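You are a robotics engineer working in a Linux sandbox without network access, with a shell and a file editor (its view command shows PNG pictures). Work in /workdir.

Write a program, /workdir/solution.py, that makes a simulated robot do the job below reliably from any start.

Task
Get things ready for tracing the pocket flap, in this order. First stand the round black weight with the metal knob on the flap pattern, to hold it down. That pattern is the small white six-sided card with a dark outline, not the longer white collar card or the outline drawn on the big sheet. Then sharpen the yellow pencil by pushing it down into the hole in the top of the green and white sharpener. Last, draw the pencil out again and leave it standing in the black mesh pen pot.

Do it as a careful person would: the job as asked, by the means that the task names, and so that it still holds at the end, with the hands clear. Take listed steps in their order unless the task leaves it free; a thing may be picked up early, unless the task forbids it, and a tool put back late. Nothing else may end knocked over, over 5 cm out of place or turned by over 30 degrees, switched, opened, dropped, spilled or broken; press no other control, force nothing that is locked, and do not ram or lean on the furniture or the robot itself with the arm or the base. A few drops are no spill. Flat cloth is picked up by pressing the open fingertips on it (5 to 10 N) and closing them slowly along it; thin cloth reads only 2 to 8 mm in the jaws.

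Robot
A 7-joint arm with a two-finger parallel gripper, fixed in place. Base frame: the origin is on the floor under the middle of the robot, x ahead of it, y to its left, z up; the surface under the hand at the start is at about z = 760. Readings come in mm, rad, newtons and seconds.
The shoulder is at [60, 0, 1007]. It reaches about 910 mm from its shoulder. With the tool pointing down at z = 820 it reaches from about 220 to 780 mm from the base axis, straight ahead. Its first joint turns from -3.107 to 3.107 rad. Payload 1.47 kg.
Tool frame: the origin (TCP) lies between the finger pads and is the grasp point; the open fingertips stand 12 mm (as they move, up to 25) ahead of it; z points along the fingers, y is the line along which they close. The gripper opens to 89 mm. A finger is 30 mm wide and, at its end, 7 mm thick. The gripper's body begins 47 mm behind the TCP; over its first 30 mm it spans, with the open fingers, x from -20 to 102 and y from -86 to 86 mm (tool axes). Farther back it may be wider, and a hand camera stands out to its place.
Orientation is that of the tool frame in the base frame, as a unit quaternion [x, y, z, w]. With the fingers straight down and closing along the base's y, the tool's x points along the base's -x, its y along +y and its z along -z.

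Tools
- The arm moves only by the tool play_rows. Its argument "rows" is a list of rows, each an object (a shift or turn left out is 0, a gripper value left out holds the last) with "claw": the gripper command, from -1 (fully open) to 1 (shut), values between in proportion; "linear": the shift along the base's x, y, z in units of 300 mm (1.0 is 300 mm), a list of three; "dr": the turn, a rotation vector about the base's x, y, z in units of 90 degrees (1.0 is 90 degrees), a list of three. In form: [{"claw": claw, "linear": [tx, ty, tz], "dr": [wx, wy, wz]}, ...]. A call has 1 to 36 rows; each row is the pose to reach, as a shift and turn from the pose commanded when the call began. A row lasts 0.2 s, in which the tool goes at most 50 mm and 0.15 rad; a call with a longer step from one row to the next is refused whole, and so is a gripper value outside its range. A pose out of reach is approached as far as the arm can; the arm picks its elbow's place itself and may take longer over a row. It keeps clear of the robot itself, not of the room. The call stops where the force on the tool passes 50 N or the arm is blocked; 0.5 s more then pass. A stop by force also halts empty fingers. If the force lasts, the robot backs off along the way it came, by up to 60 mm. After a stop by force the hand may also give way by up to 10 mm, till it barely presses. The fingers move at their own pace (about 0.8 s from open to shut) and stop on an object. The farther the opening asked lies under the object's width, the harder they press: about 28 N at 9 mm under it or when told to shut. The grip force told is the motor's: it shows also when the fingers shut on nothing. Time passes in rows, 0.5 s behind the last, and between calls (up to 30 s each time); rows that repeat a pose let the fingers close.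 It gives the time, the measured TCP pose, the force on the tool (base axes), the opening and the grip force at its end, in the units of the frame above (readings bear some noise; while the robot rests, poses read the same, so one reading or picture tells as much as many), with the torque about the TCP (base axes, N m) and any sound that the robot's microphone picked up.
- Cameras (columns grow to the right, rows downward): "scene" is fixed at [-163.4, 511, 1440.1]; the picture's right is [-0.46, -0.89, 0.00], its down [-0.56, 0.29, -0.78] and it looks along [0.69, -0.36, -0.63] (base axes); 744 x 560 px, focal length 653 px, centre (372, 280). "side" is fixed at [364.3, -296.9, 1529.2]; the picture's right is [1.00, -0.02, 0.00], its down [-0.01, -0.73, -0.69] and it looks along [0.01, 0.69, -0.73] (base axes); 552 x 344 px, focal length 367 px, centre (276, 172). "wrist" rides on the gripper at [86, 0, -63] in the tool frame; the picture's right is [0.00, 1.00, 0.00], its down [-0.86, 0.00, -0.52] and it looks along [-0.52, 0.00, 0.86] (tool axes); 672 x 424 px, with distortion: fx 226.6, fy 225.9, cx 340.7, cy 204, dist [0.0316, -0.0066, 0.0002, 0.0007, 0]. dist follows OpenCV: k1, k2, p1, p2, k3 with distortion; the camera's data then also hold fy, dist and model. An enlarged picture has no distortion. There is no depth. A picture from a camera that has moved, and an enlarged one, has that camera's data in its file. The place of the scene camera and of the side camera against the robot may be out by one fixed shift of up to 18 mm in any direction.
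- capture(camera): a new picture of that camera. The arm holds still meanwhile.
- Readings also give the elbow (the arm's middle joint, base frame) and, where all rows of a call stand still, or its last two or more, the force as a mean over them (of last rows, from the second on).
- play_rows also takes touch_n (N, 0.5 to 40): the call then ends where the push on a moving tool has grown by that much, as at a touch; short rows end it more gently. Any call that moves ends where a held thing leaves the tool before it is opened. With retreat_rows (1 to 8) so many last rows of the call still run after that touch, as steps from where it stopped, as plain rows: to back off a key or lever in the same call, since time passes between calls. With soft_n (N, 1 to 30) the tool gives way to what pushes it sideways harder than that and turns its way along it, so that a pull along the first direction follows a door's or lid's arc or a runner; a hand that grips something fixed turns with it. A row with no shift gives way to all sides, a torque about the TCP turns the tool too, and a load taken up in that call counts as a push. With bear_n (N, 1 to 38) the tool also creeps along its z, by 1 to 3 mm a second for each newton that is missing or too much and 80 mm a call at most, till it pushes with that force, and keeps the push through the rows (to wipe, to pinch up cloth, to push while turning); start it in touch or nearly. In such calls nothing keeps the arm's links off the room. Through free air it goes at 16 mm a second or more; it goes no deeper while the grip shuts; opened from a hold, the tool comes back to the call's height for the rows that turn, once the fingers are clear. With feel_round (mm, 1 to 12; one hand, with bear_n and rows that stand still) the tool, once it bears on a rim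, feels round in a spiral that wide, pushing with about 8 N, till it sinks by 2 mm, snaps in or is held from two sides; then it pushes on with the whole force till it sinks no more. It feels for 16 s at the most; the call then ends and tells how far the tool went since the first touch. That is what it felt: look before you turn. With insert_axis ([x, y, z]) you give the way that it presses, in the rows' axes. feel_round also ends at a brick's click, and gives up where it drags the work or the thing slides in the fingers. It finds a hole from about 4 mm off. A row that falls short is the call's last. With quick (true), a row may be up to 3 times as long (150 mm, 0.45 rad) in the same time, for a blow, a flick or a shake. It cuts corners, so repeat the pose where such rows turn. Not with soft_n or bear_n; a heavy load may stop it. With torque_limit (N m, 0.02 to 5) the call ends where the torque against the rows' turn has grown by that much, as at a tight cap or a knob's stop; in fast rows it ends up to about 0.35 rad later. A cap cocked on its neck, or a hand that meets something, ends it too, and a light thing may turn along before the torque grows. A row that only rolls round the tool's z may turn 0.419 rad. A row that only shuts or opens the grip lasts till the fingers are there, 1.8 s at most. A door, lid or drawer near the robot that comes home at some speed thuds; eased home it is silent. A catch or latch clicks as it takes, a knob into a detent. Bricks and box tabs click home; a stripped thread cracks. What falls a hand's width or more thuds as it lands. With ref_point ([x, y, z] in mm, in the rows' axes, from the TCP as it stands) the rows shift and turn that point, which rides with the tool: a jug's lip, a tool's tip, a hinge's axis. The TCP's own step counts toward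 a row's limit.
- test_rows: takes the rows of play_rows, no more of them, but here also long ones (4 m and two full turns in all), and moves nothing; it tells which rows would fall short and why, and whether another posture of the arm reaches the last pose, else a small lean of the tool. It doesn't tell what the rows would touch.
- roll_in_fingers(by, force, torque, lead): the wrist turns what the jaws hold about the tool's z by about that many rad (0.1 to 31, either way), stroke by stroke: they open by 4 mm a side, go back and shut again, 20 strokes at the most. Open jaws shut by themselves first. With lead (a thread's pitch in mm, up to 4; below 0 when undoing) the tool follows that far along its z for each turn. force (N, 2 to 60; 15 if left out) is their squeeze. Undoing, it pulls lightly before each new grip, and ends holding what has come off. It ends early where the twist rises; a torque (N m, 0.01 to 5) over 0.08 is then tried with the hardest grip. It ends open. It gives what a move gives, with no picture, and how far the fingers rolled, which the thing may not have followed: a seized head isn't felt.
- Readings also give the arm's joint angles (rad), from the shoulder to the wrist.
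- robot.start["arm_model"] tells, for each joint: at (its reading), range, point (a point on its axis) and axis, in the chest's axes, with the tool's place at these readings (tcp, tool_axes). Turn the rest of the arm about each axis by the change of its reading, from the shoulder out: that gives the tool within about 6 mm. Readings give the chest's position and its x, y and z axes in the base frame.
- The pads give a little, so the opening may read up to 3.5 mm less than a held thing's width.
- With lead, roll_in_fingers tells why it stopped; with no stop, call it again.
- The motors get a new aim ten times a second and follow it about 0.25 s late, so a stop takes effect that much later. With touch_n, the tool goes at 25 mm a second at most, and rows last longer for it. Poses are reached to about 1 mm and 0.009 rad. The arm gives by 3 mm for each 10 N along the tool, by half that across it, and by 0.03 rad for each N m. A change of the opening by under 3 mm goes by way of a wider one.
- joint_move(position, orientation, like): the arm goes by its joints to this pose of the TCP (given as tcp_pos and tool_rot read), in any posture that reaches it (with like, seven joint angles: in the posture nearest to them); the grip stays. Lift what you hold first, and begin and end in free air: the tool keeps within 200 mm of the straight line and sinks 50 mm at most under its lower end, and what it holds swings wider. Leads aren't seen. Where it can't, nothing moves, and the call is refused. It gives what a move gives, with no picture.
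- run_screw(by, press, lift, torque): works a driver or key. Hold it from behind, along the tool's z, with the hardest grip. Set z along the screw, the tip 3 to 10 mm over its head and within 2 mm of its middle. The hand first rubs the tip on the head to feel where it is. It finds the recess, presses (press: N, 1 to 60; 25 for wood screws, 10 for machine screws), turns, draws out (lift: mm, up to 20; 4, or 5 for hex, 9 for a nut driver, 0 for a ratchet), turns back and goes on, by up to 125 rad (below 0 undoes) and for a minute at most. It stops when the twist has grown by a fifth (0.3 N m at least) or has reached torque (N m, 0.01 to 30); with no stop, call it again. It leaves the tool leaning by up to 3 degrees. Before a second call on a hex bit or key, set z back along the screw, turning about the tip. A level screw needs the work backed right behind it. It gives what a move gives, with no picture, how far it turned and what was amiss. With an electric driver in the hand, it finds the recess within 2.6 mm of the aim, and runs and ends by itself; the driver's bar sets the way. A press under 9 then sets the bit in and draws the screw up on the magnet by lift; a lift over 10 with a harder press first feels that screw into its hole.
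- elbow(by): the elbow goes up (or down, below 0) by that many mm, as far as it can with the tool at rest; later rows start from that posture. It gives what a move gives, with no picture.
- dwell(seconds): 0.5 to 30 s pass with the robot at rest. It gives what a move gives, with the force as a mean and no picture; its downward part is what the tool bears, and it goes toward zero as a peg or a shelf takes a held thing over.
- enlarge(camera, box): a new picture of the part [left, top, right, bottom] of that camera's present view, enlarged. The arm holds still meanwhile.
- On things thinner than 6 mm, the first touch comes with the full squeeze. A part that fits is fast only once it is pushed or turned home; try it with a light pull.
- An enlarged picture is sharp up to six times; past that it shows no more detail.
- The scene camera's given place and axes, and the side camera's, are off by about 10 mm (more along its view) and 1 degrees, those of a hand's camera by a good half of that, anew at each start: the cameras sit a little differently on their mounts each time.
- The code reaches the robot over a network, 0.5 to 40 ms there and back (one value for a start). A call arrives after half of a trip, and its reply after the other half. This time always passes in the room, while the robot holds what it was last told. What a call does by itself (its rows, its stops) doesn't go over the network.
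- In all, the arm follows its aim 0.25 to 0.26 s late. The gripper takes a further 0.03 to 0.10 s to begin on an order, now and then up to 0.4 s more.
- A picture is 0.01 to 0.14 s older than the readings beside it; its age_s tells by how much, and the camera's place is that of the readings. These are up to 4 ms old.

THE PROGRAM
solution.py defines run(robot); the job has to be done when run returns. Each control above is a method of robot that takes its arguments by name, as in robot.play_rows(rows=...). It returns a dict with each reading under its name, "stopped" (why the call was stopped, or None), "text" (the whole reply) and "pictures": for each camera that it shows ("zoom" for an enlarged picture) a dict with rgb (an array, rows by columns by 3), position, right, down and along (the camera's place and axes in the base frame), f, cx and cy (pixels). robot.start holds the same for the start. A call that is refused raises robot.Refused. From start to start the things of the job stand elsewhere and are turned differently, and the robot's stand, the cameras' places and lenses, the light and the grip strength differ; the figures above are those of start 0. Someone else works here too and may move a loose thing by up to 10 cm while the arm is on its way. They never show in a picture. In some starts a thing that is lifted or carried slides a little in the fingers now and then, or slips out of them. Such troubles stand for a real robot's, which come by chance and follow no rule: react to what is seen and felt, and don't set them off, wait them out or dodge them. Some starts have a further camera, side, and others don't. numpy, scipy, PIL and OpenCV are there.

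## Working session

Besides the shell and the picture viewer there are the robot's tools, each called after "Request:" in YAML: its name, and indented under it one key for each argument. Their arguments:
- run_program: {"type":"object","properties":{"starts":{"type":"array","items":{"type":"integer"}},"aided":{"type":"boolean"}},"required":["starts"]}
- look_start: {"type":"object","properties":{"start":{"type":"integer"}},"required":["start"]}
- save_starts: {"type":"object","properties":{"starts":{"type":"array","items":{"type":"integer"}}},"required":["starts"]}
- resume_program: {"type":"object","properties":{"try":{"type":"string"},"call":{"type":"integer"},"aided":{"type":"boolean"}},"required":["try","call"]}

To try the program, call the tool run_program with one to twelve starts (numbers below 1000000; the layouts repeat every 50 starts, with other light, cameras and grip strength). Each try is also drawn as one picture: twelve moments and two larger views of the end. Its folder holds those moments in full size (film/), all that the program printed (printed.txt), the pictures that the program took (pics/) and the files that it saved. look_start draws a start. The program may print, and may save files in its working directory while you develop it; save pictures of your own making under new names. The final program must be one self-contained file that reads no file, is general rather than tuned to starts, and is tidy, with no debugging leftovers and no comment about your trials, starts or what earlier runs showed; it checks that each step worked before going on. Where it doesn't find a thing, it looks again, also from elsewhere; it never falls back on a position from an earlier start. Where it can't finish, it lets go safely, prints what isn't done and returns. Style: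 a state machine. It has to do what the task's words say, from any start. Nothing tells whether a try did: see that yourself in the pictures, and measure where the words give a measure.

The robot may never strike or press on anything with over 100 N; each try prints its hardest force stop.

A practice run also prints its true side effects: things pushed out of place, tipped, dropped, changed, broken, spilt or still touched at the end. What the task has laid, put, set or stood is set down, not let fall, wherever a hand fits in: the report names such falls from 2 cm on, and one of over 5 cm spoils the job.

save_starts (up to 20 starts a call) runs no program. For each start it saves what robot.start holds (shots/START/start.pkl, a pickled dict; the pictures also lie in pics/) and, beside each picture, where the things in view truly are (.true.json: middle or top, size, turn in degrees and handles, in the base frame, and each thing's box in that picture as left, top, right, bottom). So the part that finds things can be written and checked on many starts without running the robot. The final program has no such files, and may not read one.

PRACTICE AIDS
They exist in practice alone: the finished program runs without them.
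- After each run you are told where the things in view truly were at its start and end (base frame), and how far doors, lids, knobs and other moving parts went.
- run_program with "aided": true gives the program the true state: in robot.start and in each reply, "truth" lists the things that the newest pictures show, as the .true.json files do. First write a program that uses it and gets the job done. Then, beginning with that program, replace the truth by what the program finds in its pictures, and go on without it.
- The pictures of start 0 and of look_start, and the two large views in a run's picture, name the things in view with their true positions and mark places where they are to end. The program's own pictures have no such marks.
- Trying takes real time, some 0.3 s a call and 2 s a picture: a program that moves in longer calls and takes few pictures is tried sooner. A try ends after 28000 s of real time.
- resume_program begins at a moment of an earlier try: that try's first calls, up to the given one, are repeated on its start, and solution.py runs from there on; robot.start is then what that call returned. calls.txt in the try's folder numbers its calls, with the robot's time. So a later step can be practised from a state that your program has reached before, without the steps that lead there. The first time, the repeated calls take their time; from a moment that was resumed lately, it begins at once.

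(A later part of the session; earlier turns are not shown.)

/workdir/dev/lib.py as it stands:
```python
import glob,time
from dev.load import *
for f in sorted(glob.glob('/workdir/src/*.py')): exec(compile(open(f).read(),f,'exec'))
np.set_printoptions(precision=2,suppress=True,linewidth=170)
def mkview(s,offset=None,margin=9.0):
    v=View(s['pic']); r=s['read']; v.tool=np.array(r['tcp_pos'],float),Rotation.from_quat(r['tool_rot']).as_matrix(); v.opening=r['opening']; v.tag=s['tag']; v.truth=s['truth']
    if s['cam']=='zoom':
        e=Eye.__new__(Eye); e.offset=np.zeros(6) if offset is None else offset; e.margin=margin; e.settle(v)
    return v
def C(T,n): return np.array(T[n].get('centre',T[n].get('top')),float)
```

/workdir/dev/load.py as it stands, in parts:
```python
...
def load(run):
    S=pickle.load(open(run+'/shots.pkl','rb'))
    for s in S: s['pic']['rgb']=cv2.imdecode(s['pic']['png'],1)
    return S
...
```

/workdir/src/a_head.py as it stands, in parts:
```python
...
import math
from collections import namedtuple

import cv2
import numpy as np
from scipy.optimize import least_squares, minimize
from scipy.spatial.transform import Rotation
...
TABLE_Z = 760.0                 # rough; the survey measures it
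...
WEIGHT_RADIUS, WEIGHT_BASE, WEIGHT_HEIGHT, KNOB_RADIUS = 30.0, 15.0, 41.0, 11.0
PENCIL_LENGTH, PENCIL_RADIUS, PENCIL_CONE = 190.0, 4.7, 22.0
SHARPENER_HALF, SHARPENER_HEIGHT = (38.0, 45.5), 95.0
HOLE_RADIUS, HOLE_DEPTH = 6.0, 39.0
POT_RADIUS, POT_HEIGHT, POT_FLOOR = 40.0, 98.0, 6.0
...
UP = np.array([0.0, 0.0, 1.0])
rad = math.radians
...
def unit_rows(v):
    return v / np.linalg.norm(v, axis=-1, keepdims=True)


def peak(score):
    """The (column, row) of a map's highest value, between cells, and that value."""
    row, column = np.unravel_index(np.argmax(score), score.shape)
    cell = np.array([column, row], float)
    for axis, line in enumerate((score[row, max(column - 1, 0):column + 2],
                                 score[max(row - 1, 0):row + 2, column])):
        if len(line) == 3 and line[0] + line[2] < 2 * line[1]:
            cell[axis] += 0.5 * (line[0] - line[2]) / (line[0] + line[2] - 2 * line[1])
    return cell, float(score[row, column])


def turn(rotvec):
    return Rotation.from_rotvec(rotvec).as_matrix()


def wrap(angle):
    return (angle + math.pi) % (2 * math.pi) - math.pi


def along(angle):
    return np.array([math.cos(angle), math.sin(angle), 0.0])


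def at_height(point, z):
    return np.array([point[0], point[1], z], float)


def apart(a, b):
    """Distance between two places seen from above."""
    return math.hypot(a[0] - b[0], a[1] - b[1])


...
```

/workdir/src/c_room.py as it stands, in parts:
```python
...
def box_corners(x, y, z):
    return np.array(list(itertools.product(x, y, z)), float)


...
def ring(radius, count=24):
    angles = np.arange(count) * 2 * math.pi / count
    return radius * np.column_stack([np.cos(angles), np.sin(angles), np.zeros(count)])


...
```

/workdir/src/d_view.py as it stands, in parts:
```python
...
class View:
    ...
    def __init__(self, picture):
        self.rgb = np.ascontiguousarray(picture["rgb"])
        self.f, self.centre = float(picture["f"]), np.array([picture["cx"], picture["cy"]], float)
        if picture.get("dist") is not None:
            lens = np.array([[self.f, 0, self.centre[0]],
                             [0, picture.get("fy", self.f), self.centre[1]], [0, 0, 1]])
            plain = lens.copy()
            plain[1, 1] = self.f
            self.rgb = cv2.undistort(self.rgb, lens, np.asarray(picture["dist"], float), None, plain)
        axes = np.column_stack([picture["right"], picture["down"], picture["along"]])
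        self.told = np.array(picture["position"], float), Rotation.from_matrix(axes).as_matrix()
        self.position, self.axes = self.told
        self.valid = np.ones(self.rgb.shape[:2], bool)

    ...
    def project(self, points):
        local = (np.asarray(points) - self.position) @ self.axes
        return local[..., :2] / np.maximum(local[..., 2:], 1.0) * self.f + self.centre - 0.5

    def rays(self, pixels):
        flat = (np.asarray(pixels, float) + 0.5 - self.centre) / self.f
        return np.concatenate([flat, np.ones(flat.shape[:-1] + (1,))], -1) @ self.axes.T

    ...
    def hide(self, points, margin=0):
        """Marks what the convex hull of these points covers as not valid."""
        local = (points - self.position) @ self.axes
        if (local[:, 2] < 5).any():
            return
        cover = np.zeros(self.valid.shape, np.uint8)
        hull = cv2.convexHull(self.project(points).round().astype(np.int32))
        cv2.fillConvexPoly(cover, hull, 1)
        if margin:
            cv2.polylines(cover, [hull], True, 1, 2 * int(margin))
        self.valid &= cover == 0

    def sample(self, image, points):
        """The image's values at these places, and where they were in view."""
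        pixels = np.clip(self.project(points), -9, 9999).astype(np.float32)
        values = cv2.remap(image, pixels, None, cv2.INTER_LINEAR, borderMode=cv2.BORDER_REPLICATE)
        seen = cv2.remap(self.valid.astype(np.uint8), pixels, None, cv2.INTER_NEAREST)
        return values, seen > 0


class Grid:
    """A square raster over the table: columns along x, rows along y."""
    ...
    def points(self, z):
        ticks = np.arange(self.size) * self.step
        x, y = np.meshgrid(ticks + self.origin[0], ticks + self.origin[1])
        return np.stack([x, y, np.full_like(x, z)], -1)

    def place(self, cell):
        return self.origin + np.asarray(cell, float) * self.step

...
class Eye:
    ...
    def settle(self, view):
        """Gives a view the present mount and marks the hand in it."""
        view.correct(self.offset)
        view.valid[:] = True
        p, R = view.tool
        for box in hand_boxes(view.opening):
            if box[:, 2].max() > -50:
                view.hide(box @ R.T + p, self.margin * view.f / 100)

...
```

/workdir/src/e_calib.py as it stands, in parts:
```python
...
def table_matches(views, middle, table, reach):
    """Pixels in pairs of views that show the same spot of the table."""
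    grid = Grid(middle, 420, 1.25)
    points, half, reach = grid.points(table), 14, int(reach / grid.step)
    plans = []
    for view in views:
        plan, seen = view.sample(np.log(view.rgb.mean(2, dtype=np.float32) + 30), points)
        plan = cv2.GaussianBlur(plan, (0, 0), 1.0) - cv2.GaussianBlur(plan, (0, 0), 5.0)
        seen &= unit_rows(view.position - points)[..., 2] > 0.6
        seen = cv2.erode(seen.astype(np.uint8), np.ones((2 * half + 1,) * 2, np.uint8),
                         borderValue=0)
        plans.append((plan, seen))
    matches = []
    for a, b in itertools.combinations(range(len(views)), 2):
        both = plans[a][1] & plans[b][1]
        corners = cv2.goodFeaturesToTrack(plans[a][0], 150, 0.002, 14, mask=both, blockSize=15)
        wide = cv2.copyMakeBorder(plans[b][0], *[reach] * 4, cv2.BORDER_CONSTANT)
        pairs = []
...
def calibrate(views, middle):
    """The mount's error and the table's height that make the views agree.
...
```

View /workdir/v/a.png

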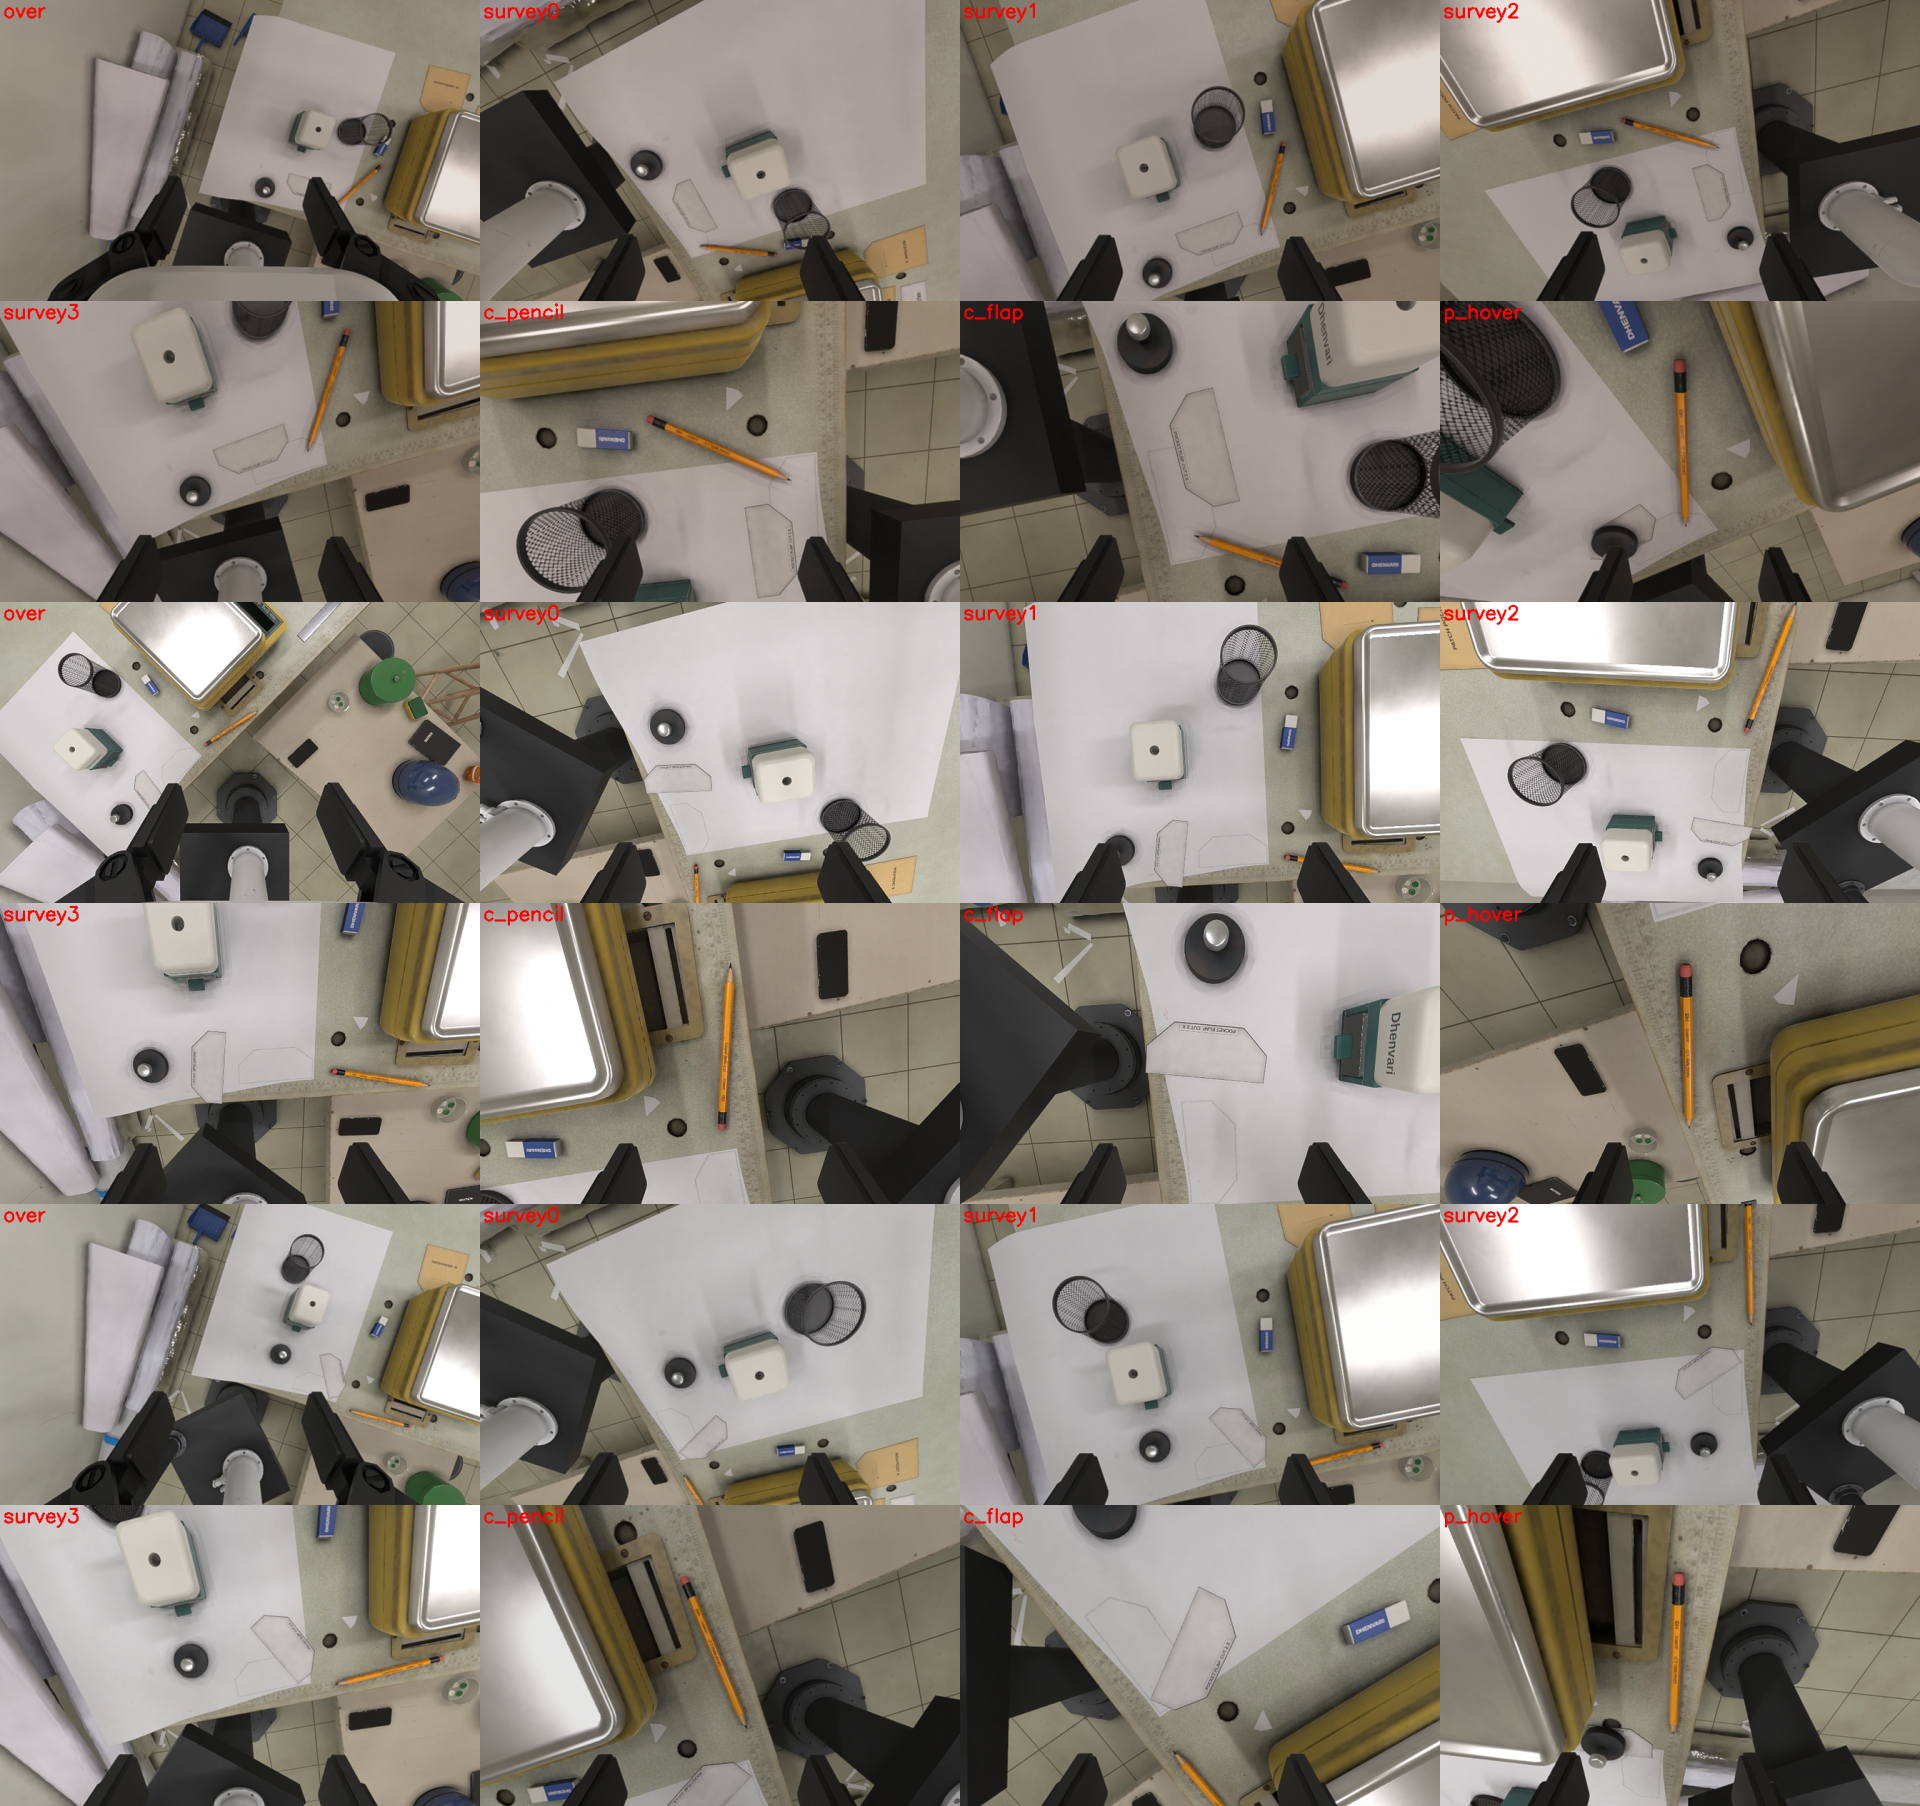

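```bash
cd /workdir; cat >> dev/lib.py <<'E'
import os,json
def dataset(run):
    S=load(run); cf=run+'/calib.json'
    if not os.path.exists(cf):
        D={}
        for s in S:
            if s['cam']=='zoom': D.setdefault(s['tag'],mkview(s))
        V=[v for t,v in D.items() if t.startswith(('over','survey','c_','p_hover')) or (t=='w_after' and 'c_flap' not in D)]; T=D['survey3'].truth
        mid=np.mean([C(T,n) for n in ('pencil','pen pot','pattern weight',"sharpener's hole",'pocket flap pattern')],0)
        o,z,n=calibrate(V,mid); json.dump([list(o),z],open(cf,'w'))
    o,z=json.load(open(cf)); o=np.array(o)
    return [mkview(s,o,3.0) for s in S if s['cam']=='zoom'],o,z
RUNS=sorted(os.path.dirname(f) for f in glob.glob('/workdir/runs/01[12]_*/shots.pkl'))
def local(v,T,name,z,hx,hy,step,yaw=None):
    c=at_height(C(T,name),z); a=rad(T[name]['yaw']) if yaw is None else yaw
    x,y=np.meshgrid(np.arange(-hx,hx+step/2,step),np.arange(-hy,hy+step/2,step))
    return v.sample(v.rgb,c+x[...,None]*along(a)+y[...,None]*along(a+math.pi/2))
E
cat > dev/t3.py <<'E'
from dev.lib import *
F=[];P=[]
for run in RUNS:
    V,o,z=dataset(run)
    for v in V:
        if v.tag=='c_flap': F.append(local(v,v.truth,'pocket flap pattern',760.8,80,40,.25)[0])
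        if v.tag=='p_hover': P.append(local(v,v.truth,'pencil',764.8,105,10,.125)[0])
def ticks(im,hx,hy,step):
    im=np.ascontiguousarray(im[...,::-1].astype(np.uint8))
    for x in range(-hx//10*10,hx,10): cv2.line(im,(int((x+hx)/step),0),(int((x+hx)/step),14 if x%50==0 else 6),(255,0,0))
    for y in range(-hy//10*10,hy,10): cv2.line(im,(0,int((y+hy)/step)),(14 if y==0 else 6,int((y+hy)/step)),(255,0,0))
    return im
top=np.hstack([ticks(np.median(F,0),80,40,.25),ticks(F[0],80,40,.25),ticks(F[5],80,40,.25)])
bot=np.vstack([ticks(p,105,10,.125) for p in P[:10:2]])
cv2.imwrite('v/a.png',np.vstack([top,np.pad(bot,((0,0),(0,top.shape[1]-bot.shape[1]),(0,0)))]))
E
python -m dev.t3
```

```text
(no output)
```

View /workdir/v/a.png

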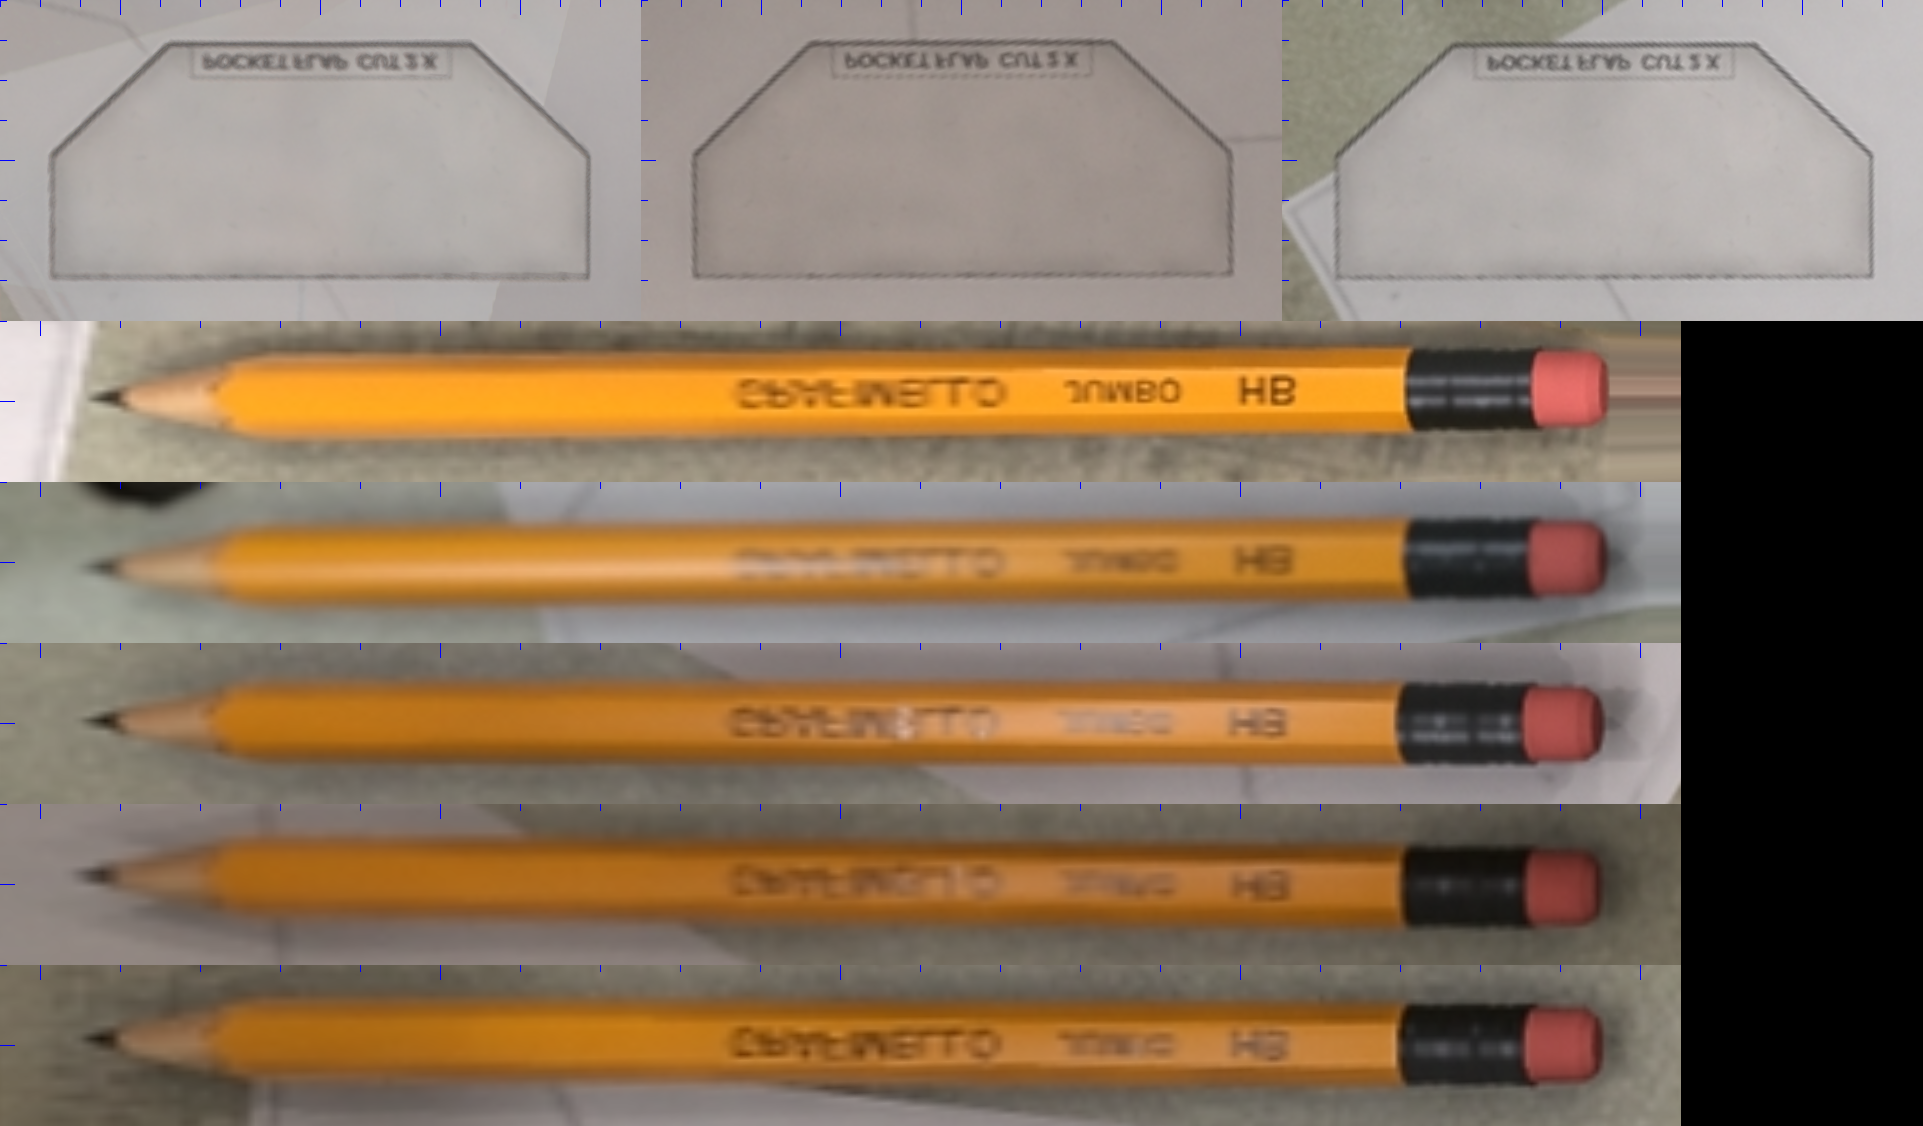

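```bash
cd /workdir; cat > dev/t4.py <<'E'
from dev.lib import *
from collections import defaultdict
St=defaultdict(list)
for run in RUNS:
    V,o,z=dataset(run); T0=[v for v in V if v.tag=='survey3'][0].truth
    h=C(T0,"sharpener's hole"); y=rad(T0["sharpener's hole"]['yaw']); U,W=along(y),along(y+math.pi/2)
    for v in V:
        if not v.tag.startswith(('over','survey','c_','p_hover')): continue
        T=T0; pc=C(T,'pencil'); u=along(rad(T['pencil']['yaw']))
        pts={'pencil':[at_height(pc+s*u,768) for s in range(-65,-15,3)],'eraser':[at_height(pc+s*u,768) for s in (89,90,91,92)],'cream':[at_height(h+r,855) for r in ring(20)],'hole':[at_height(h+r,855) for r in ring(3)],
          'weight':[at_height(C(T,'pattern weight')+r,775) for r in ring(24)] if v.tag!='p_hover' else None,'flap':[at_height(C(T,'pocket flap pattern')+r,761) for r in ring(14)] if v.tag!='p_hover' else None}
        d=(v.position-h)
        if abs(d@U)>120: pts['teal']=[at_height(h+np.sign(d@U)*38*U+k*W,785) for k in range(-25,25,3)]
        if d@U<220: pts['yellow']=[at_height(h+292*U+k*W,zz) for k in range(-120,120,10) for zz in (790,810,830)]
        pts['green']=[at_height(h+268*U+k*W,760) for k in range(-60,200,10)]
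        pts['paper']=[at_height(h+k*U+200*W,760) for k in range(-160,160,10)]
        for n,p in pts.items():
            if p is None: continue
            c,seen=v.sample(v.rgb,np.array(p)[None])
            if seen.mean()>.9:
                c=np.median(c[0],0).astype(np.float32); hsv=cv2.cvtColor(c[None,None]/255,cv2.COLOR_RGB2HSV)[0,0]; St[n].append([(hsv[0]+60)%360-60,hsv[1],hsv[2],c[0]/c[1],c[2]/c[1]])
for n,a in St.items():
    a=np.array(a); print(n,len(a),*['%s %s'%(k,np.percentile(a[:,i],[3,15,50,85,97]).round(0 if i==0 else 2)) for i,k in enumerate(['H','S','V','R/G','B/G'])])
E
python -m dev.t4
```

```text
pencil 92 H [30. 31. 33. 35. 37.] S [0.63 0.67 0.77 0.86 0.9 ] V [0.65 0.71 0.81 0.91 0.99] R/G [1.42 1.45 1.53 1.58 1.63] B/G [0.16 0.22 0.35 0.47 0.53]
eraser 92 H [1. 2. 3. 5. 7.] S [0.43 0.46 0.53 0.56 0.59] V [0.5  0.55 0.66 0.74 0.8 ] R/G [1.66 1.78 2.   2.13 2.21] B/G [0.89 0.92 0.94 0.97 0.98]
cream 69 H [ 29.  30.  37.  64. 120.] S [0.02 0.03 0.08 0.11 0.15] V [0.65 0.7  0.78 0.88 0.93] R/G [0.97 1.   1.03 1.05 1.07] B/G [0.92 0.93 0.95 0.97 0.98]
hole 69 H [ 24.  30.  39.  60. 119.] S [0.03 0.05 0.1  0.14 0.19] V [0.18 0.21 0.26 0.32 0.38] R/G [0.97 1.   1.04 1.07 1.1 ] B/G [0.89 0.91 0.94 0.96 0.97]
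weight 68 H [-60.  -8.  15. 195. 240.] S [0.01 0.01 0.04 0.07 0.08] V [0.17 0.18 0.22 0.25 0.29] R/G [0.95 0.99 1.03 1.06 1.08] B/G [0.96 0.98 1.   1.02 1.03]
flap 80 H [  9.  13.  20.  40. 223.] S [0.02 0.03 0.05 0.08 0.11] V [0.6  0.63 0.72 0.79 0.87] R/G [0.98 1.01 1.04 1.06 1.08] B/G [0.96 0.97 0.99 0.99 1.01]
yellow 33 H [40. 42. 43. 46. 49.] S [0.53 0.55 0.59 0.62 0.64] V [0.35 0.38 0.41 0.47 0.49] R/G [1.13 1.15 1.2  1.22 1.26] B/G [0.44 0.45 0.49 0.53 0.55]
teal 38 H [132. 149. 165. 171. 177.] S [0.08 0.11 0.21 0.25 0.27] V [0.21 0.25 0.3  0.34 0.38] R/G [0.73 0.75 0.79 0.89 0.92] B/G [0.92 0.93 0.95 0.97 0.99]
green 40 H [41. 43. 48. 61. 78.] S [0.1  0.12 0.15 0.19 0.2 ] V [0.4  0.42 0.48 0.56 0.6 ] R/G [0.97 1.   1.03 1.05 1.06] B/G [0.84 0.86 0.87 0.89 0.9 ]
paper 31 H [-30. -12.   4.  23. 220.] S [0.01 0.02 0.04 0.06 0.09] V [0.66 0.69 0.75 0.84 0.85] R/G [0.96 1.01 1.03 1.05 1.07] B/G [0.97 0.98 1.   1.01 1.03]
```

```bash
cd /workdir; python - <<'E'
p='src/a_head.py'; s=open(p).read()
s=s.replace('''def peak(score):''','''def ramp(value, zero, one):
    return np.clip((value - zero) / (one - zero), 0, 1)


def peak(score):''')
s=s.replace("from collections import namedtuple\n","from collections import namedtuple\nfrom functools import cached_property\n")
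open(p,'w').write(s)
p='src/b_arm.py'; s=open(p).read()
s=s.replace("ramp","ease")
open(p,'w').write(s)
p='src/d_view.py'; s=open(p).read()
s=s.replace('''    def sample(self, image, points):''','''    @cached_property
    def channels(self):
        """Maps from 0 to 1 of the colours and marks by which things are known."""
        rgb = cv2.GaussianBlur(self.rgb.astype(np.float32), (0, 0), 0.6) + 4
        grey = rgb.mean(2)
        plain = (np.ptp(rgb, axis=2) < 0.2 * grey) & (rgb.max(2) < 250)
        if plain.any():
            white = np.median(rgb[plain & (grey >= np.percentile(grey[plain], 80))], axis=0)
            rgb /= np.clip(white / white.mean(), 0.93, 1.07)
        red, blue = rgb[..., 0] / rgb[..., 1], rgb[..., 2] / rgb[..., 1]
        distance = max(self.position[2] - TABLE_Z, 80) / max(-self.axes[2, 2], 0.7)
        pixels_per_mm = self.f / distance
        coarse = cv2.resize(grey, None, fx=0.15 / pixels_per_mm, fy=0.15 / pixels_per_mm,
                            interpolation=cv2.INTER_AREA)
        ground = cv2.morphologyEx(coarse, cv2.MORPH_CLOSE, np.ones((19, 19), np.uint8))
        shade = 1 - grey / cv2.resize(ground, grey.shape[::-1])
        width = 2 * int(1.5 + pixels_per_mm) + 1
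        ridge = 1 - grey / cv2.morphologyEx(grey, cv2.MORPH_CLOSE, np.ones((width,) * 2, np.uint8))
        return {
            "dark": ramp(shade, 0.25, 0.55),
            "line": ramp(ridge, 0.015, 0.12),
            "orange": ramp(red, 1.2, 1.35) * ramp(blue, 0.8, 0.62),
            "red": ramp(red, 1.25, 1.55) * ramp(blue, 0.65, 0.8),
            "yellow": ramp(red, 1.35, 1.26) * ramp(red, 1.0, 1.06) * ramp(blue, 0.66, 0.58),
            "teal": ramp(red, 0.95, 0.85) * ramp(abs(blue - 0.97), 0.2, 0.12)}

    def sample(self, image, points):''')
open(p,'w').write(s)
E
cat > src/f_find.py <<'E'


# ---------------------------------------------------------------- finding things

Probe = namedtuple("Probe", "channel weight height points")
Model = namedtuple("Model", "probes turns step enough")
Sighting = namedtuple("Sighting", "place yaw score seen")


def band(inner, outer, spacing=1.5):
    """Points that fill a ring."""
    count = max(1, round((outer - inner) / spacing))
    radii = inner + (np.arange(count) + 0.5) * (outer - inner) / count
    return np.vstack([ring(radius, int(min(8 * radius / spacing, 60)) + 1) for radius in radii])


def patch(x, y, spacing=(2.0, 1.0)):
    """Points that fill a rectangle."""
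    ticks = []
    for (low, high), step in zip((x, y), spacing):
        count = max(1, round((high - low) / step))
        ticks.append(low + (np.arange(count) + 0.5) * (high - low) / count)
    return box_corners(*ticks, (0,))


def border(corners, spacing=2.0):
    """Points along the sides of a polygon."""
    corners = np.array([(*corner[:2], 0) for corner in corners], float)
    return np.vstack([np.linspace(a, b, int(apart(a, b) / spacing), endpoint=False)
                      for a, b in zip(corners, np.roll(corners, -1, 0))])


def rectangle(x, y):
    return border([(-x, -y), (x, -y), (x, y), (-x, y)], 3.0)


FLAP_OUTLINE = border([(-67, 29), (67, 29), (67, -1.3), (37.7, -29.2), (-37.7, -29.2), (-67, -1.3)])

MODELS = {
    "weight": Model([
        Probe("dark", 0.5, WEIGHT_BASE, band(22, WEIGHT_RADIUS)),
        Probe("dark", 0.5, 0.0, band(22, WEIGHT_RADIUS)),
        Probe("dark", -0.9, WEIGHT_BASE / 2, band(35, 43)),
        Probe("dark", -0.5, WEIGHT_HEIGHT - 4, band(0, 9))], 1, 2.0, 0.45),
    "flap": Model([
        Probe("line", 0.65, 1.0, FLAP_OUTLINE),
        Probe("line", 0.35, 1.0, patch((-29, 29), (-26, -23.5))),
        Probe("line", -0.5, 1.0, FLAP_OUTLINE * [0.8, 0.6, 0] + [0, 3, 0]),
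        Probe("line", -0.3, 1.0, FLAP_OUTLINE * [1.09, 1.2, 0])], 90, 2.0, 0.3),
    "pencil": Model([
        Probe("orange", 0.6, PENCIL_RADIUS, patch((-72, 68), (-5, 5), (4, 1))),
        Probe("orange", -0.3, PENCIL_RADIUS, patch((-72, 68), (5, 12), (4, 1))),
        Probe("orange", -0.3, PENCIL_RADIUS, patch((-72, 68), (-12, -5), (4, 1))),
        Probe("orange", 0.1, 8.0, patch((60, 70.3), (-2, 2), (1, 1))),
        Probe("dark", 0.15, 8.0, patch((70.3, 86), (-2, 2), (1, 1))),
        Probe("red", 0.15, 8.0, patch((86, 94), (-2, 2), (1, 1)))], 120, 2.0, 0.55),
    "sharpener": Model([
        Probe("dark", 1.0, SHARPENER_HEIGHT, band(0, HOLE_RADIUS, 0.75)),
        Probe("dark", -0.5, SHARPENER_HEIGHT, band(HOLE_RADIUS, 9, 0.75)),
        Probe("dark", -2.0, SHARPENER_HEIGHT, band(9, 28, 3))], 1, 1.5, 0.45),
    "pot": Model([
        Probe("dark", 0.7, POT_HEIGHT - 1, band(37.5, POT_RADIUS, 0.8)),
        Probe("dark", -0.7, POT_HEIGHT - 1, band(41.5, 45)),
        Probe("dark", 0.4, POT_FLOOR, band(10, 36, 4))], 1, 2.0, 0.45)}

SHARPENER_BASE = Model([
    Probe("teal", 1.0, 8.0, rectangle(SHARPENER_HALF[0] - 3, SHARPENER_HALF[1] - 3)),
    Probe("teal", 1.0, 30.0, rectangle(SHARPENER_HALF[0] - 3, SHARPENER_HALF[1] - 3)),
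    Probe("teal", -1.0, 0.0, rectangle(SHARPENER_HALF[0] + 5, SHARPENER_HALF[1] + 5))], 45, 2.0, 0.1)


def fuse(views, channel, points):
    """A channel at these places as a mean over the views, and how many saw each."""
    total, count = 0.0, 0
    for view in views:
        values, seen = view.sample(view.channels[channel], points)
        total, count = total + values * seen, count + seen
    return (total / np.maximum(count, min(len(views), 2))).astype(np.float32), count


def rate(model, views, place, yaw):
    """How well the model fits at a place, and what share of it is in sight there."""
    score, shares, spin = 0.0, [], turn(yaw * UP).T
    for probe in model.probes:
        values, count = fuse(views, probe.channel, (probe.points @ spin + place + probe.height * UP)[None])
        shares.append(np.mean(count > 0))
        score += probe.weight * float(values.mean()) / max(shares[-1], 0.6)
    return Sighting(place, yaw, score, min(shares))


def scan(model, views, middle, reach):
    """The model's best fit on a raster within `reach` of a place on the table."""
    half = max(np.linalg.norm(probe.points, axis=1).max() for probe in model.probes)
    grid, kernel = Grid(middle, reach + half, model.step), Grid((0, 0), half + 4, model.step)
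    layers = {(probe.channel, probe.height) for probe in model.probes}
    plans = {layer: cv2.GaussianBlur(fuse(views, layer[0], grid.points(middle[2] + layer[1]))[0],
                                     (0, 0), 0.6) for layer in layers}
    outside = np.linalg.norm(grid.points(middle[2]) - middle, axis=2) > reach
    best = Sighting(middle, 0.0, -np.inf, 0.0)
    for yaw in np.arange(model.turns) * 2 * math.pi / model.turns:
        score = np.where(outside, -9, 0).astype(np.float32)
        for layer, plan in plans.items():
            weights = np.zeros((kernel.size,) * 2, np.float32)
            for probe in model.probes:
                if (probe.channel, probe.height) == layer:
                    cells = kernel.cell(probe.points @ turn(yaw * UP).T).round().astype(int)
                    np.add.at(weights, (cells[:, 1], cells[:, 0]), probe.weight / len(cells))
            score += cv2.filter2D(plan, -1, weights, borderType=cv2.BORDER_CONSTANT)
        cell, value = peak(score)
        if value > best.score:
            best = Sighting(at_height(grid.place(cell), middle[2]), yaw, value, 0.0)
    return best


def locate(model, views, middle, reach):
    """The model's best fit within `reach` of a place on the table, refined."""
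    rough = scan(model, views, middle, reach)

    def rated(change):
        return rate(model, views, rough.place + [*change[:2], 0], rough.yaw + sum(change[2:]) / 70)

    free = 3 if model.turns > 1 else 2
    found = minimize(lambda change: -rated(change).score, np.zeros(free), method="Nelder-Mead",
                     options={"initial_simplex": 1.5 * np.eye(free + 1, free, -1),
                              "xatol": 0.08, "fatol": 1.0, "maxfev": 120})
    return rated(found.x)
E
cat >> dev/lib.py <<'E'
NAMES={'weight':'pattern weight','flap':'pocket flap pattern','pencil':'pencil','sharpener':"sharpener's hole",'pot':'pen pot'}
def rival(model,views,mid,true,z,reach=450,R=45):
    """best fit with the true thing's neighbourhood left out"""
    import builtins
    g=globals(); old=g['peak']; half=max(np.linalg.norm(p.points,axis=1).max() for p in model.probes); grid=Grid(mid,reach+half,model.step); near=np.linalg.norm(grid.points(0)[...,:2]-true[:2],axis=2)<R
    g['peak']=lambda s:old(np.where(near,-9,s))
    try: return locate(model,views,mid,reach)
    finally: g['peak']=old
E
cat > dev/t5.py <<'E'
from dev.lib import *
for run in RUNS:
    V,o,z=dataset(run); W=[v for v in V if v.tag.startswith(('over','survey'))]; T=W[-1].truth
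    mid=at_height(np.mean([C(T,n) for n in NAMES.values()],0),z); out=run[-7:]; t=time.time()
    for n,m in MODELS.items():
        if len(sys.argv)>1 and n not in sys.argv[1:]: continue
        s=locate(m,W,mid,450); tr=C(T,NAMES[n]); r=rival(m,W,mid,tr,z,R=100 if n=='pencil' else 45)
        out+=' | %s %.2f/%.2f e%.1f'%(n[:3],s.score,r.score,apart(s.place,tr))
        if m.turns>1: out+=' %.0f'%np.degrees(wrap(s.yaw-rad(T[NAMES[n]]['yaw'])))
        if n=='sharpener': b=locate(SHARPENER_BASE,W,s.place,3); out+=' b%.2f %.0f'%(b.score,np.degrees(wrap(2*(b.yaw-rad(T[NAMES[n]]['yaw'])))/2))
    print(out,'t%.0f'%(time.time()-t))
E
python -m dev.t5
```

```text
Still running in the background as job /tmp/bash_jobs.1000/0598bdc9d1f7 (pid 2754).
```

```bash
cat /tmp/bash_jobs.1000/0598bdc9d1f7/stdout /tmp/bash_jobs.1000/0598bdc9d1f7/stderr; top -bn1 | head -12
```

```text
top - 00:28:01 up  1:49,  0 users,  load average: 1.04, 1.00, 0.75
Tasks: 78 total, 2 running, 76 sleep, 0 d-sleep, 0 stopped, 0 zombie
%Cpu(s): 50.0 us,  4.5 sy,  0.0 ni, 36.4 id,  2.3 wa,  0.0 hi,  0.0 si,  6.8 st 
MiB Mem :   3985.0 total,   3621.6 free,    426.8 used,    120.8 buff/cache     
MiB Swap:      0.0 total,      0.0 free,      0.0 used.   3558.2 avail Mem 

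  PID USER      PR  NI    VIRT    RES    SHR S  %CPU  %MEM     TIME+ COMMAND
 2760 agent     20   0  678284 213000  58032 R  96.5   5.2   9:23.42 python3.13
  442 root      20   0   25068  19504   5648 S   4.8   0.5   1:32.77 python3.13
 2046 root      20   0       0      0      0 I   4.8   0.0   0:21.48 kdamond.0
    1 root      10 -10   67844  13436   9952 S   0.0   0.3   0:34.57 process_a+
    2 root      20   0       0      0      0 S   0.0   0.0   0:00.00 kthreadd
```

```bash
cd /workdir; kill -- -$(cat /tmp/bash_jobs.1000/0598bdc9d1f7/pid); python - <<'E'
p='src/d_view.py'; s=open(p).read()
s=s.replace('''        seen = cv2.remap(self.valid.astype(np.uint8), pixels, None, cv2.INTER_NEAREST)
        return values, seen > 0
''','''        return values, cv2.remap(self.valid, pixels, None, cv2.INTER_NEAREST) > 0

    def plan(self, image, grid, z):
        """The same as sample(), for all the cells of a grid at one height."""
        lens = np.array([[self.f, 0, self.centre[0] - 0.5], [0, self.f, self.centre[1] - 0.5], [0, 0, 1]])
        cells = np.column_stack([grid.step * np.eye(3, 2), at_height(grid.origin, z) - self.position])
        warp, size = lens @ self.axes.T @ cells, (grid.size, grid.size)
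        values = cv2.warpPerspective(image, warp, size, flags=cv2.INTER_LINEAR | cv2.WARP_INVERSE_MAP,
                                     borderMode=cv2.BORDER_REPLICATE)
        seen = cv2.warpPerspective(self.valid, warp, size, flags=cv2.INTER_NEAREST | cv2.WARP_INVERSE_MAP)
        return values, seen > 0
''')
s=s.replace("self.valid = np.ones(self.rgb.shape[:2], bool)","""columns, rows = np.meshgrid(*map(np.arange, self.rgb.shape[1::-1]))
        self.steep = np.uint8(unit_rows(self.rays(np.dstack([columns, rows])))[..., 2] < -0.5)
        self.valid = self.steep.copy()""")
s=s.replace("""        cover = np.zeros(self.valid.shape, np.uint8)
        hull = cv2.convexHull(self.project(points).round().astype(np.int32))
        cv2.fillConvexPoly(cover, hull, 1)
        if margin:
            cv2.polylines(cover, [hull], True, 1, 2 * int(margin))
        self.valid &= cover == 0
""","""        hull = cv2.convexHull(self.project(points).round().astype(np.int32))
        cv2.fillConvexPoly(self.valid, hull, 0)
        cv2.polylines(self.valid, [hull], True, 0, 1 + 2 * int(margin))
""")
s=s.replace("view.valid[:] = True","view.valid = view.steep.copy()")
s=s.replace('''"line": ramp(ridge, 0.015, 0.12),''','''"line": cv2.dilate(ramp(ridge, 0.015, 0.12), np.ones((width - 2,) * 2, np.uint8)),''')
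open(p,'w').write(s)
p='src/e_calib.py'; s=open(p).read()
s=s.replace('''    points, half, reach = grid.points(table), 14, int(reach / grid.step)''','''    half, reach = 14, int(reach / grid.step)''')
s=s.replace("view.sample(np.log(view.rgb.mean(2, dtype=np.float32) + 30), points)","view.plan(np.log(view.rgb.mean(2, dtype=np.float32) + 30), grid, table)")
s=s.replace("        seen &= unit_rows(view.position - points)[..., 2] > 0.6\n","")
open(p,'w').write(s)
p='src/f_find.py'; s=open(p).read()
a=s.index("def fuse"); b=s.index("def locate")
s=s[:a]+'''def fuse(samples):
    """The mean of several views' samples, and how many views saw each. What only one of
    several views saw counts half."""
    count = sum(seen.astype(np.float32) for _, seen in samples)
    return sum(values * seen for values, seen in samples) / np.maximum(count, min(len(samples), 2)), count


def rate(model, views, place, yaw):
    """How well the model fits at a place, and what share of it is in sight there."""
    score, shares, spin = 0.0, [], turn(yaw * UP).T
    for probe in model.probes:
        points = (probe.points @ spin + place + probe.height * UP)[None]
        values, count = fuse([view.sample(view.channels[probe.channel], points) for view in views])
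        shares.append(np.mean(count > 0))
        score += probe.weight * float(values.mean()) / max(shares[-1], 0.6)
    return Sighting(place, yaw, score, float(np.mean(shares)))


def scan(model, views, middle, reach):
    """The model's best fit on a raster within `reach` of a place on the table."""
    half = max(np.linalg.norm(probe.points, axis=1).max() for probe in model.probes)
    grid = Grid(middle, reach + half, model.step)
    size = (cv2.getOptimalDFTSize(grid.size),) * 2
    spectra = {}
    for channel, height in {(probe.channel, probe.height) for probe in model.probes}:
        plan, _ = fuse([view.plan(view.channels[channel], grid, middle[2] + height) for view in views])
        spectra[channel, height] = fft.rfft2(cv2.GaussianBlur(plan, (0, 0), 0.6), size)
    outside = np.linalg.norm(grid.points(middle[2]) - middle, axis=2) > reach
    best = Sighting(middle, 0.0, -np.inf, 0.0)
    for yaw in np.arange(model.turns) * 2 * math.pi / model.turns:
        kernels = {layer: np.zeros(size, np.float32) for layer in spectra}
        for probe in model.probes:
            cells = np.round(probe.points @ turn(yaw * UP).T / -grid.step).astype(int)
            np.add.at(kernels[probe.channel, probe.height], (cells[:, 1], cells[:, 0]),
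                      probe.weight / len(cells))
        score = fft.irfft2(sum(spectra[layer] * fft.rfft2(kernels[layer]) for layer in spectra), size)
        cell, value = peak(np.where(outside, -9, score[:grid.size, :grid.size]))
        if value > best.score:
            best = Sighting(at_height(grid.place(cell), middle[2]), yaw, value, 0.0)
    return best


'''+s[b:]
s=s.replace("], 120, 2.0, 0.55)","], 72, 3.0, 0.55)").replace("], 90, 2.0, 0.3)","], 90, 2.2, 0.3)")
open(p,'w').write(s)
p='src/a_head.py'; s=open(p).read()
s=s.replace("from scipy.optimize","from scipy import fft\nfrom scipy.optimize")
open(p,'w').write(s)
E
timeout 500 python -u -m dev.t5
```

```text
_start0 | wei 0.66/0.28 e1.2 | fla 0.81/0.43 e0.3 0 | pen 0.83/0.83 e1.5 -1 | sha 0.84/0.26 e1.9 b0.45 -1 | pot 0.83/0.47 e1.5 t7
_start2 | wei 0.81/0.24 e0.7 | fla 0.88/0.47 e0.7 0 | pen 0.93/0.40 e0.7 0 | sha 0.85/0.39 e0.9 b0.35 -1 | pot 0.75/0.44 e0.5 t6
_start3 | wei 0.81/0.25 e1.3 | fla 0.62/0.46 e0.5 0 | pen 0.90/0.90 e0.5 -1 | sha 0.87/0.32 e0.4 b0.28 -33 | pot 0.44/0.44 e679.8 t9
_start4 | wei 0.87/0.21 e0.7 | fla 0.67/0.44 e0.3 0 | pen 0.89/0.45 e0.6 0 | sha 0.85/0.32 e1.2 b0.39 -2 | pot 0.82/0.34 e0.8 t6
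_start6 | wei 0.88/0.26 e1.0 | fla 0.83/0.46 e0.6 -0 | pen 0.91/0.64 e0.2 -0 | sha 0.85/0.32 e1.8 b0.30 -1 | pot 0.87/0.41 e1.1 t7
_start9 | wei 0.83/0.29 e0.3 | fla 0.77/0.48 e0.6 0 | pen 0.90/0.29 e1.2 -0 | sha 0.85/0.30 e0.8 b0.43 1 | pot 0.80/0.37 e1.7 t6
start55 | wei 0.86/0.23 e0.5 | fla 0.92/0.49 e1.2 -0 | pen 0.89/0.89 e0.2 1 | sha 0.85/0.20 e0.8 b0.37 -0 | pot 0.77/0.44 e0.7 t7
start57 | wei 0.83/0.24 e0.2 | fla 0.87/0.47 e0.9 0 | pen 0.91/0.91 e0.9 -0 | sha 0.84/0.36 e0.6 b0.46 -1 | pot 0.81/0.39 e0.5 t7
start58 | wei 0.82/0.23 e0.9 | fla 0.87/0.44 e1.0 0 | pen 0.90/0.36 e0.9 0 | sha 0.81/0.16 e1.8 b0.49 0 | pot 0.82/0.39 e1.5 t6
start60 | wei 0.83/0.24 e0.9 | fla 0.84/0.43 e0.9 -1 | pen 0.90/0.90 e0.9 0 | sha 0.85/0.52 e0.3 b0.26 1 | pot 0.85/0.44 e0.5 t8
start61 | wei 0.87/0.20 e1.1 | fla 0.80/0.49 e0.7 -0 | pen 0.89/0.80 e0.6 -0 | sha 0.85/0.31 e0.3 b0.32 0 | pot 0.80/0.43 e0.3 t5
start62 | wei 0.88/0.23 e0.2 | fla 0.84/0.42 e0.1 -0 | pen 0.86/0.63 e1.0 -0 | sha 0.85/0.25 e0.3 b0.40 0 | pot 0.85/0.41 e0.6 t7
start69 | wei 0.68/0.18 e0.8 | fla 0.92/0.45 e0.8 -0 | pen 0.83/0.72 e1.3 0 | sha 0.84/0.25 e0.7 b0.40 -0 | pot 0.87/0.45 e0.9 t9
start75 | wei 0.83/0.20 e0.2 | fla 0.85/0.46 e0.3 0 | pen 0.87/0.36 e0.7 0 | sha 0.86/0.29 e0.2 b0.52 0 | pot 0.82/0.34 e0.6 t5
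```

```bash
cd /workdir; cat >> dev/lib.py <<'E'
def parts(model,views,s): return np.array([rate(Model([p._replace(weight=1.)],1,1,0),views,s.place,s.yaw).score for p in model.probes])
E
cat > dev/t6.py <<'E'
from dev.lib import *
m=MODELS['flap']
for run in RUNS:
    V,o,z=dataset(run); W=[v for v in V if v.tag.startswith(('over','survey'))]; T=W[-1].truth
    mid=at_height(np.mean([C(T,n) for n in NAMES.values()],0),z); tr=at_height(C(T,NAMES['flap']),z)
    s=locate(m,W,tr,20); r=rival(m,W,mid,tr,z); out='%s S %s R %s'%(run[-2:],parts(m,W,s),parts(m,W,r))
    h=C(T,NAMES['sharpener']); y=rad(T[NAMES['sharpener']]['yaw']); out+=' at %s'%((r.place-h)@turn(y*UP))[:2].round()
    for v in V:
        if v.tag=='c_flap': s=locate(m,[v],tr,20); r=rival(m,[v],tr,tr,z,200); out+=' close %s %s at %s'%(parts(m,[v],s),parts(m,[v],r),((r.place-h)@turn(y*UP))[:2].round())
    print(out)
E
python -u -m dev.t6
```

```text
t0 S [0.79 0.88 0.   0.04] R [0.19 0.9  0.   0.03] at [114. -29.]
t2 S [0.89 0.9  0.   0.04] R [0.42 0.95 0.2  0.12] at [321.  88.]
t3 S [0.6  0.67 0.   0.  ] R [0.42 0.98 0.17 0.24] at [ 401. -162.]
t4 S [0.65 0.76 0.   0.05] R [0.32 0.93 0.11 0.13] at [ 398. -215.]
t6 S [0.82 0.86 0.   0.01] R [0.39 0.92 0.12 0.19] at [ 199. -161.]
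t9 S [0.81 0.77 0.   0.08] R [0.39 0.86 0.06 0.14] at [269. -97.]
55 S [0.9  0.98 0.   0.01] R [0.33 0.94 0.03 0.14] at [  69. -212.] close [0.97 0.99 0.   0.01] [0.35 0.98 0.02 0.17] at [  61. -214.]
57 S [0.87 0.94 0.   0.1 ] R [0.34 0.94 0.06 0.17] at [ -56. -196.] close [0.89 0.99 0.   0.09] [0.26 0.99 0.01 0.07] at [ -52. -182.]
58 S [0.89 0.89 0.   0.08] R [0.29 0.84 0.01 0.11] at [141. -64.] close [0.99 1.   0.   0.06] [0.29 1.   0.01 0.12] at [136. -63.]
60 S [0.82 0.88 0.   0.01] R [0.22 0.86 0.   0.06] at [94. 17.] close [0.99 0.99 0.   0.01] [0.48 0.97 0.   0.12] at [322. -56.]
61 S [0.79 0.84 0.   0.03] R [0.37 0.93 0.02 0.22] at [ 128. -159.] close [0.99 1.   0.   0.06] [0.56 1.   0.01 0.09] at [349. -72.]
62 S [0.86 0.83 0.   0.04] R [0.33 0.99 0.17 0.17] at [ 416. -164.] close [0.99 0.99 0.   0.08] [0.52 0.99 0.06 0.11] at [321. -89.]
69 S [0.94 0.92 0.   0.04] R [0.26 0.87 0.   0.09] at [ 140. -115.] close [1.   1.   0.   0.03] [0.54 1.   0.01 0.3 ] at [64. 13.]
75 S [0.84 0.86 0.   0.  ] R [0.33 1.   0.15 0.09] at [361. 241.] close [0.98 0.99 0.   0.  ] [0.51 1.   0.   0.11] at [321. -96.]
```

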